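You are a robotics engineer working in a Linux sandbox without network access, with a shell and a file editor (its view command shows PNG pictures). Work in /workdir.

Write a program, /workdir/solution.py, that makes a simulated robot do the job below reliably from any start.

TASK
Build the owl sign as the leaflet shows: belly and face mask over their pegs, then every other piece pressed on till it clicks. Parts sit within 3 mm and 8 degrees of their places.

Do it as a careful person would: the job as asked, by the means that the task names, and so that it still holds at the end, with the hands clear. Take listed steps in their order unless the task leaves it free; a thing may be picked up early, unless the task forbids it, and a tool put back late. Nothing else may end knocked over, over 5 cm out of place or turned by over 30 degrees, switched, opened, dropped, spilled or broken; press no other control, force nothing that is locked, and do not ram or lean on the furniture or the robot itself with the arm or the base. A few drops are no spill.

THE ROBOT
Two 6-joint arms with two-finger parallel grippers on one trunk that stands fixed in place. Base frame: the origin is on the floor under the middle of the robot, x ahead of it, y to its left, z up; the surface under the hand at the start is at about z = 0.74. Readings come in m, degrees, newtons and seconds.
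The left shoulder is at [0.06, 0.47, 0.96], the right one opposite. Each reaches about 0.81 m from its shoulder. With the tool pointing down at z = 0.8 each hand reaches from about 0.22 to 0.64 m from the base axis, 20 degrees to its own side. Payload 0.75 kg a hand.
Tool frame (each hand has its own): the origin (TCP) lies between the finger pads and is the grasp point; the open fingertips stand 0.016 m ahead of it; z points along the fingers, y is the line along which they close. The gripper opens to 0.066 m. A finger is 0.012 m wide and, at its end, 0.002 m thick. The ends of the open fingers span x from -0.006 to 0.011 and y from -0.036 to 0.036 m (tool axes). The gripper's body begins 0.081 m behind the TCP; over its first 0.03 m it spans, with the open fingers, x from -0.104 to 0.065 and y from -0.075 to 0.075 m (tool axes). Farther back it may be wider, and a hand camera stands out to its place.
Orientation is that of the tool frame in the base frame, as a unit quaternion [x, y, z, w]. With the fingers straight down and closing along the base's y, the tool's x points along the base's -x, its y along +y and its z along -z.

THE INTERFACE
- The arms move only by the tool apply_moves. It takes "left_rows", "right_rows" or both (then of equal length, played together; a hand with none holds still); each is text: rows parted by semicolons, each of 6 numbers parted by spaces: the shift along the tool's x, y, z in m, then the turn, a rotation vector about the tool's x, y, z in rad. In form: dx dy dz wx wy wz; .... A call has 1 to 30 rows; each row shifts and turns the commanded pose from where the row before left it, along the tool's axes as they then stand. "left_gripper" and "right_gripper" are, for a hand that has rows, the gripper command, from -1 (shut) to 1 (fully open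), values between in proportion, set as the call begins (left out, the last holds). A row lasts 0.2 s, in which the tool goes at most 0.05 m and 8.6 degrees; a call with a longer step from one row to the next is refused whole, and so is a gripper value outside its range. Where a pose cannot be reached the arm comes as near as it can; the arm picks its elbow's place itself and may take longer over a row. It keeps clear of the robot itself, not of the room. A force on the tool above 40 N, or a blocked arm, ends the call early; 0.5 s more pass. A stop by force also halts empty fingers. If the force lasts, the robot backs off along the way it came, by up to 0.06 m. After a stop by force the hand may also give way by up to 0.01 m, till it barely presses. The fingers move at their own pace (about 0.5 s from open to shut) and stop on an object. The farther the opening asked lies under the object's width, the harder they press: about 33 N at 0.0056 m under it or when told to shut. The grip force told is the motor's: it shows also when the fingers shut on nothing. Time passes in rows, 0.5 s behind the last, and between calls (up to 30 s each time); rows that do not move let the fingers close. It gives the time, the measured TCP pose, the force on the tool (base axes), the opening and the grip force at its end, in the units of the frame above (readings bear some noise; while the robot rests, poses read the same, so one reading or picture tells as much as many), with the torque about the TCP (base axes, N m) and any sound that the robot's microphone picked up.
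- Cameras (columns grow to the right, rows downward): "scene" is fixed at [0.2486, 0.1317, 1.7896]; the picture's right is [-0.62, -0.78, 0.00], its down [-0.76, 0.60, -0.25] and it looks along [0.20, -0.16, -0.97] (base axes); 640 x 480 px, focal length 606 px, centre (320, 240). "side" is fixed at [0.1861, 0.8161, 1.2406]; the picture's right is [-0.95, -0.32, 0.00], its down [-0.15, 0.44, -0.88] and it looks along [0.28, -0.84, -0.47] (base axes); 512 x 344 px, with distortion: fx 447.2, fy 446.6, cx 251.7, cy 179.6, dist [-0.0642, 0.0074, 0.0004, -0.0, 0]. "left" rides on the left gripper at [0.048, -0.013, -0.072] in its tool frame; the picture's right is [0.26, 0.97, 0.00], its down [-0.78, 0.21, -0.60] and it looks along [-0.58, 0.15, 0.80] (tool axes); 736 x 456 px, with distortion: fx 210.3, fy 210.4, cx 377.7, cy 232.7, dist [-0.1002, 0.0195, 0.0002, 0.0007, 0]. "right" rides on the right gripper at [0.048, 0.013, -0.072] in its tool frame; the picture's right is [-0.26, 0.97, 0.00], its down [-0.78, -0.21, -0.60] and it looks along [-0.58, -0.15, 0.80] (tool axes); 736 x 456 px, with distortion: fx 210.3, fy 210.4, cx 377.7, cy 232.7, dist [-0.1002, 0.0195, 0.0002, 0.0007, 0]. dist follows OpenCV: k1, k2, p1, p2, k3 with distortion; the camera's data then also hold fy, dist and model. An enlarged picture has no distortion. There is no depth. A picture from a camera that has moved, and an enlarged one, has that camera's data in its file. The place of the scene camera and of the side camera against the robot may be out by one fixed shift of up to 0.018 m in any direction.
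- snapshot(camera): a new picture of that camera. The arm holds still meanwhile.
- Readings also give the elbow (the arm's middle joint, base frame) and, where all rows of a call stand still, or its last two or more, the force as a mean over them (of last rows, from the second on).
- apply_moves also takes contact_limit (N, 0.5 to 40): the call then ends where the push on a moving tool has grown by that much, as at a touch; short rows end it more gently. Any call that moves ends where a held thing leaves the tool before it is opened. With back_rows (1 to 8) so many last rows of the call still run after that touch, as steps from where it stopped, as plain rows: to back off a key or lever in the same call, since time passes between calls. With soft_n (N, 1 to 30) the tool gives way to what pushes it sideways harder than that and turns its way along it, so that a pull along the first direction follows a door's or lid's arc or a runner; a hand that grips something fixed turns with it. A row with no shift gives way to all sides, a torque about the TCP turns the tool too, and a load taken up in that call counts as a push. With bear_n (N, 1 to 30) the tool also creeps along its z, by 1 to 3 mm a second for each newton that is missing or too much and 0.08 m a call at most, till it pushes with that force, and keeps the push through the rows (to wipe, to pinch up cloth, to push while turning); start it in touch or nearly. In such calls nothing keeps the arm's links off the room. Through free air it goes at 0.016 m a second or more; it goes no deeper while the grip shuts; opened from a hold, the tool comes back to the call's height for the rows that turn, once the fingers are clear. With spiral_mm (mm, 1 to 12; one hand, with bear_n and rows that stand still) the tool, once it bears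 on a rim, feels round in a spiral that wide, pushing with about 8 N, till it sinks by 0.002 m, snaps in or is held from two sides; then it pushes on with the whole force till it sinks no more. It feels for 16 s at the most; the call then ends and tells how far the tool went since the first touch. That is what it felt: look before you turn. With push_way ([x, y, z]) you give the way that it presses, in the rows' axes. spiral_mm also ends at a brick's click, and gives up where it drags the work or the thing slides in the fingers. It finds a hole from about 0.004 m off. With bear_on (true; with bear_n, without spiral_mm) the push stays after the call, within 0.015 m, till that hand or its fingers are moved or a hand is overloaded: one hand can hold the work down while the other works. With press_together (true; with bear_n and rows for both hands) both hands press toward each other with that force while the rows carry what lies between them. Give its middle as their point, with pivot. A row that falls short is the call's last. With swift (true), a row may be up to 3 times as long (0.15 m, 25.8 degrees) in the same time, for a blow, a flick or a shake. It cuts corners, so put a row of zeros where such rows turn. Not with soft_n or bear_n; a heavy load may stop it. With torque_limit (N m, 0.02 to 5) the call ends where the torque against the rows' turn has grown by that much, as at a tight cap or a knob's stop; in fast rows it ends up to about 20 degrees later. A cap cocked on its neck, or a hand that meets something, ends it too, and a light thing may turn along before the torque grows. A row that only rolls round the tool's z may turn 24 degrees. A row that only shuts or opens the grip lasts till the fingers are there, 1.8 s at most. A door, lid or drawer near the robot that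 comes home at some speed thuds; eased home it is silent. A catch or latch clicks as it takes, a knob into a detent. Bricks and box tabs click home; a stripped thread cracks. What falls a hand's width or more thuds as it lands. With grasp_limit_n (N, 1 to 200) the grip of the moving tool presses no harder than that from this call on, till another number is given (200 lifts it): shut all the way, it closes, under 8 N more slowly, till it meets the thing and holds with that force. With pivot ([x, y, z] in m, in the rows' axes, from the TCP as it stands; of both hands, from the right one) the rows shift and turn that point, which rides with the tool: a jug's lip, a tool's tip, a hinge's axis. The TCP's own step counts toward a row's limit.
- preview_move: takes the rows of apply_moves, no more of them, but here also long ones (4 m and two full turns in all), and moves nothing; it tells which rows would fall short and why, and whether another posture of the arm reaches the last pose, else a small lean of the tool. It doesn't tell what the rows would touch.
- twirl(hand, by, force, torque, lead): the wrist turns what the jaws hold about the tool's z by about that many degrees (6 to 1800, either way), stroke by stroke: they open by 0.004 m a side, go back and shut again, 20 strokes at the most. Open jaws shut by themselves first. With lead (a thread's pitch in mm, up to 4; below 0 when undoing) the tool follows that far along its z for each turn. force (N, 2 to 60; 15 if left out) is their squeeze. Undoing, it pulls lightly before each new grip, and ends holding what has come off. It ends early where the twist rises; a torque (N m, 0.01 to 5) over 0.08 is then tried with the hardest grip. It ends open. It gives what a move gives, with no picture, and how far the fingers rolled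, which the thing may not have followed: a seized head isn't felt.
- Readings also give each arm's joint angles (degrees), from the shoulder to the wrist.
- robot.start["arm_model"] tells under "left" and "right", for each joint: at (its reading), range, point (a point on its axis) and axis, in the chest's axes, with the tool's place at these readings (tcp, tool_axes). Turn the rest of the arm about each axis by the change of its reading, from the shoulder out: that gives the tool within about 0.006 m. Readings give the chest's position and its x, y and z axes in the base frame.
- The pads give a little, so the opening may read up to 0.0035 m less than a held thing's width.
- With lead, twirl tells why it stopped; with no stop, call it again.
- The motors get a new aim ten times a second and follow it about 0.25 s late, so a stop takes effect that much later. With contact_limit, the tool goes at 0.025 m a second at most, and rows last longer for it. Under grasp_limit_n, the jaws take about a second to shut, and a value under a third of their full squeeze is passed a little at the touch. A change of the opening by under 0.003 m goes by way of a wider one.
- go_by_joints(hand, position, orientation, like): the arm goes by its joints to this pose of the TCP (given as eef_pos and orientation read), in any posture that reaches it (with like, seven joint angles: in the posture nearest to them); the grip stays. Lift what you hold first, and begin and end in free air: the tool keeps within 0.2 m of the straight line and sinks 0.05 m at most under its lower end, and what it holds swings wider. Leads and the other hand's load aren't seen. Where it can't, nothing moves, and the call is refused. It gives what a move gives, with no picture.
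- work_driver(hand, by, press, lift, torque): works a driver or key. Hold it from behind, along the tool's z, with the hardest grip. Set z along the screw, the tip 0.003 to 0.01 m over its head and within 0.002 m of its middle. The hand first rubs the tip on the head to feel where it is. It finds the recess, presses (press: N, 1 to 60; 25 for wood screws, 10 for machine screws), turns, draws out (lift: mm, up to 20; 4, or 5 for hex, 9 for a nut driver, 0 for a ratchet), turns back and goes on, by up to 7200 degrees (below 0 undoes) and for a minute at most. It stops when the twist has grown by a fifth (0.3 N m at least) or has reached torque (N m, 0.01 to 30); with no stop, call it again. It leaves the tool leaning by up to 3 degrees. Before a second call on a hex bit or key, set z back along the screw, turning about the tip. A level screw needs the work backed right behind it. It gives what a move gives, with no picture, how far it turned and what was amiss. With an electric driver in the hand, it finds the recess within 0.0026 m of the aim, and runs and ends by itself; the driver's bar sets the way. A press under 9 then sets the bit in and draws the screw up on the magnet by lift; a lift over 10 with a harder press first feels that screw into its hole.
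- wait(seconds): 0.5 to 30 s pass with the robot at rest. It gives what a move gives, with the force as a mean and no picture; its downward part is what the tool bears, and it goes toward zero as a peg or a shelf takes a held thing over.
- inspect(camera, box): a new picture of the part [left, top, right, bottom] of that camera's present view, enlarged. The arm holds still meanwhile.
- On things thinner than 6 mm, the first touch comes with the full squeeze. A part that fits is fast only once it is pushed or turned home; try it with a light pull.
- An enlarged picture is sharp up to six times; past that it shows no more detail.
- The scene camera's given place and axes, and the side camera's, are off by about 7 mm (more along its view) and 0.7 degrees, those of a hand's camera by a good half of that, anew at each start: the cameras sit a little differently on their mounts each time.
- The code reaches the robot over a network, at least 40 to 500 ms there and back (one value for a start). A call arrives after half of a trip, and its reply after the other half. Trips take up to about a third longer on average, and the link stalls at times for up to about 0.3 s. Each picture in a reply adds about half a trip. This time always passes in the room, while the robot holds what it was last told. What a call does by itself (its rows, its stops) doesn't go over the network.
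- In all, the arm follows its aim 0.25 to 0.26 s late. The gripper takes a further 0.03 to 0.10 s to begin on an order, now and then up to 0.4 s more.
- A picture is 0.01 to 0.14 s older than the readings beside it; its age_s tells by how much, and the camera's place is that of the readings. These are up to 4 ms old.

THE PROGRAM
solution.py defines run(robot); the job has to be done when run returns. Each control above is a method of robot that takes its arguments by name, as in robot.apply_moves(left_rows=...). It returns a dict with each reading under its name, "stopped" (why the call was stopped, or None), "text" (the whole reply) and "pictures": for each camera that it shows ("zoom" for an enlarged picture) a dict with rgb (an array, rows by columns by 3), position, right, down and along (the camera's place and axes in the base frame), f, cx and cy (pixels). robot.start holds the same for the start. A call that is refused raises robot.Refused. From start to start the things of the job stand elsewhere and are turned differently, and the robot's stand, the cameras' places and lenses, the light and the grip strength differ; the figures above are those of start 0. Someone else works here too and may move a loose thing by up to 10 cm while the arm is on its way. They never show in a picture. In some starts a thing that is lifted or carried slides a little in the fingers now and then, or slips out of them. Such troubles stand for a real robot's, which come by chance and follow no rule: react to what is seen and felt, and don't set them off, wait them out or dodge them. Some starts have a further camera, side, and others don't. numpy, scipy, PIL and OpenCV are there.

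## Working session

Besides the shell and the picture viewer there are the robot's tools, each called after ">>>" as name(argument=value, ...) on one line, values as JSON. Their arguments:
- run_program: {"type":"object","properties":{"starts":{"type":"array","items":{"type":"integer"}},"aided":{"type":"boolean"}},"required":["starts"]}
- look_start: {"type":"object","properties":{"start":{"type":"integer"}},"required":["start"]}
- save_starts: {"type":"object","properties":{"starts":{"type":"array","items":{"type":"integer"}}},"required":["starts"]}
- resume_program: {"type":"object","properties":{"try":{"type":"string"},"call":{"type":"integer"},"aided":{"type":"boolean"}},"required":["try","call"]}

Start 0 reads:
time: 0.0
left_eef_pos: [0.3468, 0.0586, 0.98]
left_orientation: [0.003, 1.0, 0.007, -0.006]
left_ft_force: [0.4, -0.2, 0.2]
left_ft_torque: [0.03, 0.0, 0.03]
left_gripper_width: 0.066
left_grip_force: 0.1
left_joint angles: [55.1, 30.9, 0.0, 60.4, 0.1, 89.7, 54.7]
left_elbow: [0.1753, 0.3014, 1.1879]
right_eef_pos: [0.3651, -0.2015, 1.0448]
right_orientation: [-0.002, 1.0, -0.005, -0.005]
right_ft_force: [-0.7, 0.6, -0.4]
right_ft_torque: [0.03, -0.03, -0.01]
right_gripper_width: 0.0661
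right_grip_force: 0.1
right_joint angles: [41.3, 9.8, 0.0, 80.4, 0.0, 90.7, 41.1]
right_elbow: [0.1389, -0.396, 1.2467]
chest position: [-0.0001, 0.0, 0.9599]
chest axes: [[1.0, 0.0, 0.0], [0.0, 1.0, 0.0], [0.0, 0.0, 1.0]]
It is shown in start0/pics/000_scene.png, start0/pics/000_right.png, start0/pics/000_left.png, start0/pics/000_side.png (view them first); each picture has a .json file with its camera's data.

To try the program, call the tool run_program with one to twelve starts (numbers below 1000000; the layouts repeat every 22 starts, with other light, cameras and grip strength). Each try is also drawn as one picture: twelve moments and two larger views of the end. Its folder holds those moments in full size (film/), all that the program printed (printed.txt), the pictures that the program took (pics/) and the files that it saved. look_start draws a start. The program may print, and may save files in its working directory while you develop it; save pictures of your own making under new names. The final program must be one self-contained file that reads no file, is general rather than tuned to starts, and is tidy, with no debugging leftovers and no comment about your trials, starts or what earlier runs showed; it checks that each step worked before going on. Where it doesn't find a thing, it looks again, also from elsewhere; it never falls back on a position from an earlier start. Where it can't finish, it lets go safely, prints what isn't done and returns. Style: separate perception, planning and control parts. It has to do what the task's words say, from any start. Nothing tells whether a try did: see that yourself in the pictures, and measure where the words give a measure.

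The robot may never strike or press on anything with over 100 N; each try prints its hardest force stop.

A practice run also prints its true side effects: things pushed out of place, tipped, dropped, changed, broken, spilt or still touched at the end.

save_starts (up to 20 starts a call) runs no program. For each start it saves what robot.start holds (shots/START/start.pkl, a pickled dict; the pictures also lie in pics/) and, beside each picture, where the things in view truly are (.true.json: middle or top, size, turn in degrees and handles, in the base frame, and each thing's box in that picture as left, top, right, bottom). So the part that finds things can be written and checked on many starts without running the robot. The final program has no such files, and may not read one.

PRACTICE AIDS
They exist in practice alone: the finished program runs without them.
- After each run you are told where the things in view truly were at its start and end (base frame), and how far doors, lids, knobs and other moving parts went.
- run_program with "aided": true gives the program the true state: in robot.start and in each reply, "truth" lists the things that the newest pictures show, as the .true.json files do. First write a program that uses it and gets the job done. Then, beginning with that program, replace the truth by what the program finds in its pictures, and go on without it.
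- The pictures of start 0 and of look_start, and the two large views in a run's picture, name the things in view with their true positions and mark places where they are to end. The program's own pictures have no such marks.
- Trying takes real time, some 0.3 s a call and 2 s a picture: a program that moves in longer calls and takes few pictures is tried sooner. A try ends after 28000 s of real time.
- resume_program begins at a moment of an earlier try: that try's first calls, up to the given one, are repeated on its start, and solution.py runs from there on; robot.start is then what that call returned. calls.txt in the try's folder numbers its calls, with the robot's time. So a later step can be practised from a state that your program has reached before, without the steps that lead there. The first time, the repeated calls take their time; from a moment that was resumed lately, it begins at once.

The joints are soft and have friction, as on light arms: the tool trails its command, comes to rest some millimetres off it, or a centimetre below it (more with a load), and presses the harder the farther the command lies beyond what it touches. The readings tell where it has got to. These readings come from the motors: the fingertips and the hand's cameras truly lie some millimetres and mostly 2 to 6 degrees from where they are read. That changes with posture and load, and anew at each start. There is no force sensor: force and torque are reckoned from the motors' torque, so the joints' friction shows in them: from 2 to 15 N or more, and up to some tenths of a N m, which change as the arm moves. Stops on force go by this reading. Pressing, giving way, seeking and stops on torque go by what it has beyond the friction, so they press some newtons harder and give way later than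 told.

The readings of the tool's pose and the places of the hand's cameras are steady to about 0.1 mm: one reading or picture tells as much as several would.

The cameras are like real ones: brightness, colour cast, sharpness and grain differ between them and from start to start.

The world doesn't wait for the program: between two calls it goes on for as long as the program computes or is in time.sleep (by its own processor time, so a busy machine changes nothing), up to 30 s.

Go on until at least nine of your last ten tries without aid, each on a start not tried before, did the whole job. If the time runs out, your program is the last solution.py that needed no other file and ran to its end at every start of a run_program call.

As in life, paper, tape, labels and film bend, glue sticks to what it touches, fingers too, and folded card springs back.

```bash
cd /workdir; ls -laR . | head -50; for f in start0/pics/*.json; do echo $f; cat $f; echo; done; nproc; free -g; python3 -c "import cv2, scipy, numpy; print(cv2.__version__, scipy.__version__, numpy.__version__)"
```

```text
.:
total 16
drwxr-xr-x  4 agent agent 4096 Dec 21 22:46 .
drwxr-xr-x 22 root  root  4096 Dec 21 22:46 ..
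drwxr-xr-x  2 agent agent 4096 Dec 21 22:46 pics
drwxr-xr-x  3 agent agent 4096 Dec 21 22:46 start0

./pics:
total 8
drwxr-xr-x 2 agent agent 4096 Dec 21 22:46 .
drwxr-xr-x 4 agent agent 4096 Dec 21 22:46 ..

./start0:
total 12
drwxr-xr-x 3 agent agent 4096 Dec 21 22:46 .
drwxr-xr-x 4 agent agent 4096 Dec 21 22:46 ..
drwxr-xr-x 2 agent agent 4096 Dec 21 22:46 pics

./start0/pics:
total 1564
drwxr-xr-x 2 agent agent   4096 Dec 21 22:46 .
drwxr-xr-x 3 agent agent   4096 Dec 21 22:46 ..
-rw-r--r-- 1 agent agent    275 Jan  1  1970 000_left.json
-rw-r--r-- 1 agent agent 431538 Jan  1  1970 000_left.png
-rw-r--r-- 1 agent agent    277 Jan  1  1970 000_right.json
-rw-r--r-- 1 agent agent 398408 Jan  1  1970 000_right.png
-rw-r--r-- 1 agent agent    199 Jan  1  1970 000_scene.json
-rw-r--r-- 1 agent agent 477742 Jan  1  1970 000_scene.png
-rw-r--r-- 1 agent agent    275 Jan  1  1970 000_side.json
-rw-r--r-- 1 agent agent 259363 Jan  1  1970 000_side.png
start0/pics/000_left.json
{"position": [0.2994, 0.0451, 1.0526], "right": [-0.2509, 0.9678, 0.0166], "down": [0.7837, 0.1931, 0.5903], "along": [0.5681, 0.1612, -0.807], "f": 210.3, "cx": 377.7, "cy": 232.7, "fy": 210.4, "dist": [-0.1002, 0.0195, 0.0002, 0.0007, 0], "model": "radial", "age_s": 0.087}
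start0/pics/000_right.json
{"position": [0.318, -0.1881, 1.1181], "right": [0.2532, 0.9673, -0.0125], "down": [0.7827, -0.1972, 0.5904], "along": [0.5686, -0.1593, -0.807], "f": 210.3, "cx": 377.7, "cy": 232.7, "fy": 210.4, "dist": [-0.1002, 0.0195, 0.0002, 0.0007, 0], "model": "radial", "age_s": 0.098}
start0/pics/000_scene.json
{"position": [0.2486, 0.1317, 1.7896], "right": [-0.6236, -0.7817, 0.0], "down": [-0.7564, 0.6034, -0.2526], "along": [0.1975, -0.1575, -0.9676], "f": 605.7, "cx": 320.0, "cy": 240.0, "age_s": 0.075}
start0/pics/000_side.json
{"position": [0.1861, 0.8161, 1.2406], "right": [-0.9467, -0.3221, 0.0], "down": [-0.1503, 0.4418, -0.8844], "along": [0.2848, -0.8373, -0.4667], "f": 447.2, "cx": 251.7, "cy": 179.6, "fy": 446.6, "dist": [-0.0642, 0.0074, 0.0004, -0.0, 0], "model": "radial", "age_s": 0.088}
2
               total        used        free      shared  buff/cache   available
Mem:               3           0           3           0           0           3
Swap:              0           0           0
4.12.0 1.16.1 2.3.5
```

View /workdir/start0/pics/000_scene.png

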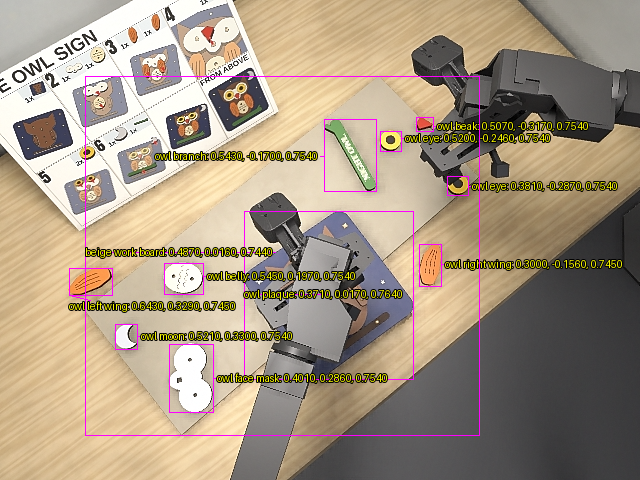

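View /workdir/start0/pics/000_right.png

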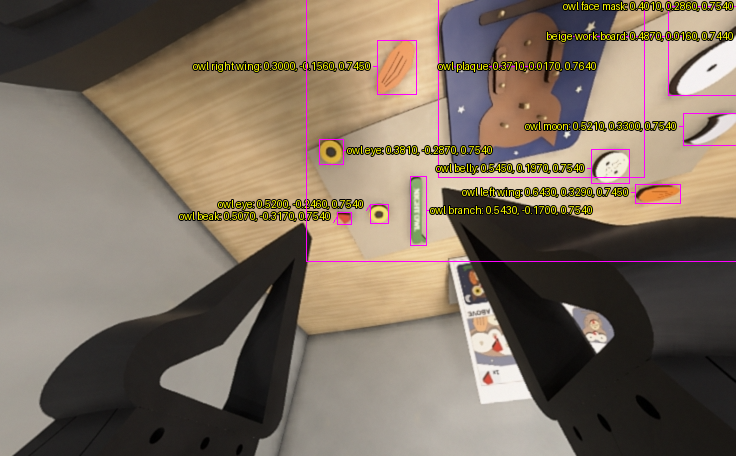

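View /workdir/start0/pics/000_left.png

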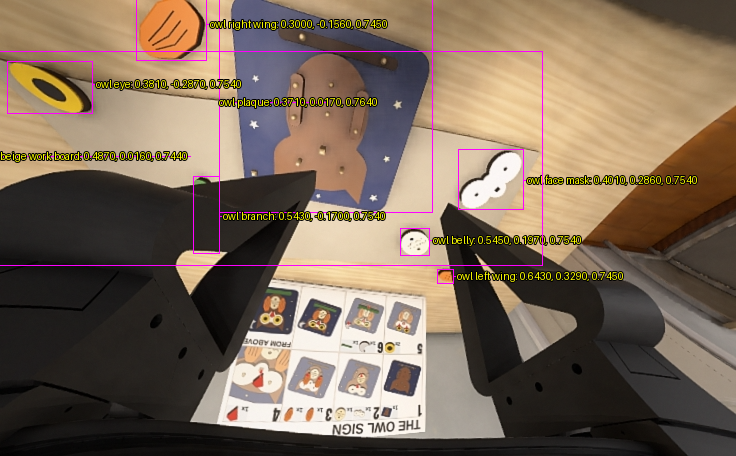

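View /workdir/start0/pics/000_side.png

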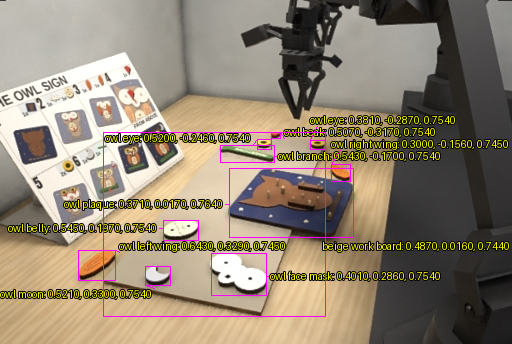

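>>> save_starts(starts=[0,1,2,3,4,5,6,7,8,9,10,11,12,13,14,15,16,17,18,19])

```text
shots/0: start.pkl, pics/000_scene.true.json, pics/000_right.true.json, pics/000_left.true.json, pics/000_side.true.json
shots/1: start.pkl, pics/000_scene.true.json, pics/000_right.true.json, pics/000_left.true.json, pics/000_side.true.json
shots/2: start.pkl, pics/000_scene.true.json, pics/000_right.true.json, pics/000_left.true.json, pics/000_side.true.json
shots/3: start.pkl, pics/000_scene.true.json, pics/000_right.true.json, pics/000_left.true.json, pics/000_side.true.json
shots/4: start.pkl, pics/000_scene.true.json, pics/000_right.true.json, pics/000_left.true.json, pics/000_side.true.json
shots/5: start.pkl, pics/000_scene.true.json, pics/000_right.true.json, pics/000_left.true.json, pics/000_side.true.json
shots/6: start.pkl, pics/000_scene.true.json, pics/000_right.true.json, pics/000_left.true.json, pics/000_side.true.json
shots/7: start.pkl, pics/000_scene.true.json, pics/000_right.true.json, pics/000_left.true.json, pics/000_side.true.json
shots/8: start.pkl, pics/000_scene.true.json, pics/000_right.true.json, pics/000_left.true.json, pics/000_side.true.json
shots/9: start.pkl, pics/000_scene.true.json, pics/000_right.true.json, pics/000_left.true.json, pics/000_side.true.json
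shots/10: start.pkl, pics/000_scene.true.json, pics/000_right.true.json, pics/000_left.true.json, pics/000_side.true.json
shots/11: start.pkl, pics/000_scene.true.json, pics/000_right.true.json, pics/000_left.true.json, pics/000_side.true.json
shots/12: start.pkl, pics/000_scene.true.json, pics/000_right.true.json, pics/000_left.true.json, pics/000_side.true.json
shots/13: start.pkl, pics/000_scene.true.json, pics/000_right.true.json, pics/000_left.true.json, pics/000_side.true.json
shots/14: start.pkl, pics/000_scene.true.json, pics/000_right.true.json, pics/000_left.true.json, pics/000_side.true.json
shots/15: start.pkl, pics/000_scene.true.json, pics/000_right.true.json, pics/000_left.true.json, pics/000_side.true.json
shots/16: start.pkl, pics/000_scene.true.json, pics/000_right.true.json, pics/000_left.true.json, pics/000_side.true.json
shots/17: start.pkl, pics/000_scene.true.json, pics/000_right.true.json, pics/000_left.true.json, pics/000_side.true.json
shots/18: start.pkl, pics/000_scene.true.json, pics/000_right.true.json, pics/000_left.true.json, pics/000_side.true.json
shots/19: start.pkl, pics/000_scene.true.json, pics/000_right.true.json, pics/000_left.true.json, pics/000_side.true.json
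```

```bash
cd /workdir; ls -R shots/0; cat shots/0/pics/000_scene.true.json; echo; python3 -c "
import pickle
s=pickle.load(open('shots/0/start.pkl','rb'))
for k,v in s.items():
    if k=='pictures':
        for c,p in v.items():
            print(c,{a:(b if a!='rgb' else b.shape) for a,b in p.items()})
    else: print(k,':',v)
"
```

```text
shots/0:
pics
start.pkl

shots/0/pics:
000_left.json
000_left.png
000_left.true.json
000_right.json
000_right.png
000_right.true.json
000_scene.json
000_scene.png
000_scene.true.json
000_side.json
000_side.png
000_side.true.json
{"time_s": 0.0, "things": [{"name": "owl plaque", "centre": [0.371, 0.017, 0.764], "size": [0.216, 0.22, 0.031], "yaw": -93.0, "tilt": 0, "foot_top_z": [0.749, 0.78], "box": [244, 211, 413, 379]}, {"name": "owl belly", "centre": [0.545, 0.197, 0.754], "size": [0.052, 0.066, 0.01], "yaw": 134.0, "tilt": 0, "foot_top_z": [0.749, 0.759], "box": [164, 263, 203, 294]}, {"name": "owl face mask", "centre": [0.401, 0.286, 0.754], "size": [0.111, 0.066, 0.01], "yaw": 154.0, "tilt": 0, "foot_top_z": [0.749, 0.759], "box": [169, 344, 213, 412]}, {"name": "owl branch", "centre": [0.543, -0.17, 0.754], "size": [0.15, 0.031, 0.01], "yaw": -11.0, "tilt": 0, "foot_top_z": [0.749, 0.759], "box": [324, 119, 376, 191]}, {"name": "owl right wing", "centre": [0.3, -0.156, 0.745], "size": [0.034, 0.075, 0.01], "yaw": 35.0, "tilt": 0, "foot_top_z": [0.74, 0.75], "box": [419, 244, 441, 286]}, {"name": "owl left wing", "centre": [0.643, 0.329, 0.745], "size": [0.034, 0.075, 0.01], "yaw": 171.0, "tilt": 0, "foot_top_z": [0.74, 0.75], "box": [69, 268, 112, 295]}, {"name": "owl beak", "centre": [0.507, -0.317, 0.754], "size": [0.023, 0.029, 0.01], "yaw": -47.0, "tilt": 0, "foot_top_z": [0.749, 0.759], "box": [416, 117, 433, 131]}, {"name":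 "owl eye", "centre": [0.381, -0.287, 0.754], "size": [0.037, 0.037, 0.01], "yaw": 115.0, "tilt": 0, "foot_top_z": [0.749, 0.759], "box": [447, 176, 468, 195]}, {"name": "owl eye", "centre": [0.52, -0.246, 0.754], "size": [0.037, 0.037, 0.01], "yaw": 80.0, "tilt": 0, "foot_top_z": [0.749, 0.759], "box": [380, 131, 401, 151]}, {"name": "owl moon", "centre": [0.521, 0.33, 0.754], "size": [0.036, 0.04, 0.01], "yaw": 85.0, "tilt": 0, "foot_top_z": [0.749, 0.759], "box": [115, 324, 137, 349]}, {"name": "beige work board", "centre": [0.487, 0.016, 0.744], "size": [0.68, 0.27, 0.009], "yaw": -87.0, "tilt": 0, "foot_top_z": [0.74, 0.749], "box": [85, 76, 479, 435]}]}
stopped : None
text : time: 0.0
left_eef_pos: [0.3468, 0.0586, 0.98]
left_orientation: [0.003, 1.0, 0.007, -0.006]
left_ft_force: [0.4, -0.2, 0.2]
left_ft_torque: [0.03, 0.0, 0.03]
left_gripper_width: 0.066
left_grip_force: 0.1
left_joint angles: [55.1, 30.9, 0.0, 60.4, 0.1, 89.7, 54.7]
left_elbow: [0.1753, 0.3014, 1.1879]
right_eef_pos: [0.3651, -0.2015, 1.0448]
right_orientation: [-0.002, 1.0, -0.005, -0.005]
right_ft_force: [-0.7, 0.6, -0.4]
right_ft_torque: [0.03, -0.03, -0.01]
right_gripper_width: 0.0661
right_grip_force: 0.1
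right_joint angles: [41.3, 9.8, 0.0, 80.4, 0.0, 90.7, 41.1]
right_elbow: [0.1389, -0.396, 1.2467]
chest position: [-0.0001, 0.0, 0.9599]
chest axes: [[1.0, 0.0, 0.0], [0.0, 1.0, 0.0], [0.0, 0.0, 1.0]]
time : 0.0
left_eef_pos : [0.3468, 0.0586, 0.98]
left_orientation : [0.003, 1.0, 0.007, -0.006]
left_ft_force : [0.4, -0.2, 0.2]
left_ft_torque : [0.03, 0.0, 0.03]
left_gripper_width : 0.066
left_grip_force : 0.1
left_joint angles : [55.1, 30.9, 0.0, 60.4, 0.1, 89.7, 54.7]
left_elbow : [0.1753, 0.3014, 1.1879]
right_eef_pos : [0.3651, -0.2015, 1.0448]
right_orientation : [-0.002, 1.0, -0.005, -0.005]
right_ft_force : [-0.7, 0.6, -0.4]
right_ft_torque : [0.03, -0.03, -0.01]
right_gripper_width : 0.0661
right_grip_force : 0.1
right_joint angles : [41.3, 9.8, 0.0, 80.4, 0.0, 90.7, 41.1]
right_elbow : [0.1389, -0.396, 1.2467]
chest position : [-0.0001, 0.0, 0.9599]
chest axes : [[1.0, 0.0, 0.0], [0.0, 1.0, 0.0], [0.0, 0.0, 1.0]]
scene {'position': array([0.2486, 0.1317, 1.7896]), 'right': array([-0.6236, -0.7817,  0.    ]), 'down': array([-0.7564,  0.6034, -0.2526]), 'along': array([ 0.1975, -0.1575, -0.9676]), 'f': 605.7, 'cx': 320.0, 'cy': 240.0, 'age_s': 0.075, 'rgb': (480, 640, 3)}
right {'position': array([ 0.318 , -0.1881,  1.1181]), 'right': array([ 0.2532,  0.9673, -0.0125]), 'down': array([ 0.7827, -0.1972,  0.5904]), 'along': array([ 0.5686, -0.1593, -0.807 ]), 'f': 210.3, 'cx': 377.7, 'cy': 232.7, 'fy': 210.4, 'dist': array([-0.1002,  0.0195,  0.0002,  0.0007,  0.    ]), 'model': 'radial', 'age_s': 0.098, 'rgb': (456, 736, 3)}
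left {'position': array([0.2994, 0.0451, 1.0526]), 'right': array([-0.2509,  0.9678,  0.0166]), 'down': array([0.7837, 0.1931, 0.5903]), 'along': array([ 0.5681,  0.1612, -0.807 ]), 'f': 210.3, 'cx': 377.7, 'cy': 232.7, 'fy': 210.4, 'dist': array([-0.1002,  0.0195,  0.0002,  0.0007,  0.    ]), 'model': 'radial', 'age_s': 0.087, 'rgb': (456, 736, 3)}
side {'position': array([0.1861, 0.8161, 1.2406]), 'right': array([-0.9467, -0.3221,  0.    ]), 'down': array([-0.1503,  0.4418, -0.8844]), 'along': array([ 0.2848, -0.8373, -0.4667]), 'f': 447.2, 'cx': 251.7, 'cy': 179.6, 'fy': 446.6, 'dist': array([-0.0642,  0.0074,  0.0004, -0.    ,  0.    ]), 'model': 'radial', 'age_s': 0.088, 'rgb': (344, 512, 3)}
arm_model : {'left': {'at': [55.07, 30.94, 0.0, 60.42, 0.15, 89.72, 54.72], 'range': [[-175.0, 175.0], [-104.0, 70.0], [0.0, 0.0], [2.0, 178.0], [-175.0, 175.0], [-105.0, 126.0], [-175.0, 175.0]], 'point': [[0.06, 0.47, -0.048], [0.06, 0.47, 0.0], [0.06, 0.47, 0.0], [0.1775, 0.3017, 0.2267], [0.292, 0.1377, 0.222], [0.3493, 0.0558, 0.2196], [0.3479, 0.0572, 0.1149]], 'axis': [[0.0, 0.0, -1.0], [0.8199, 0.5725, 0.0], [0.0, 0.0, 0.0], [0.8199, 0.5725, 0.0], [-0.5724, 0.8197, 0.0237], [0.8199, 0.5726, -0.0025], [0.0129, -0.014, 0.9998]], 'slides': [False, False, False, False, False, False, False], 'tcp': [0.3468, 0.0586, 0.0199], 'tool_axes': [[-0.9999, 0.0053, 0.0121], [0.0054, 0.9999, 0.0139], [-0.0121, 0.014, -0.9998]]}, 'right': {'at': [41.32, 9.75, 0.0, 80.44, 0.01, 90.72, 41.11], 'range': [[-175.0, 175.0], [-104.0, 70.0], [0.0, 0.0], [2.0, 178.0], [-175.0, 175.0], [-105.0, 126.0], [-175.0, 175.0]], 'point': [[0.06, -0.47, -0.0481], [0.06, -0.47, 0.0], [0.06, -0.47, 0.0], [0.1422, -0.3977, 0.2856], [0.2924, -0.2656, 0.2849], [0.3675, -0.1996, 0.2846], [0.3663, -0.2007, 0.1799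]], 'axis': [[0.0, 0.0, 1.0], [-0.6603, 0.751, 0.0], [0.0, 0.0, 0.0], [-0.6603, 0.751, 0.0], [0.751, 0.6603, -0.0033], [-0.6603, 0.751, 0.0002], [-0.012, -0.0103, -0.9999]], 'slides': [False, False, False, False, False, False, False], 'tcp': [0.3652, -0.2017, 0.0849], 'tool_axes': [[-0.9999, -0.0027, 0.0113], [-0.0029, 0.9999, -0.0103], [-0.0112, -0.0103, -0.9999]]}}
```

>>> save_starts(starts=[20,21])

```text
shots/20: start.pkl, pics/000_scene.true.json, pics/000_right.true.json, pics/000_left.true.json, pics/000_side.true.json
shots/21: start.pkl, pics/000_scene.true.json, pics/000_right.true.json, pics/000_left.true.json, pics/000_side.true.json
```

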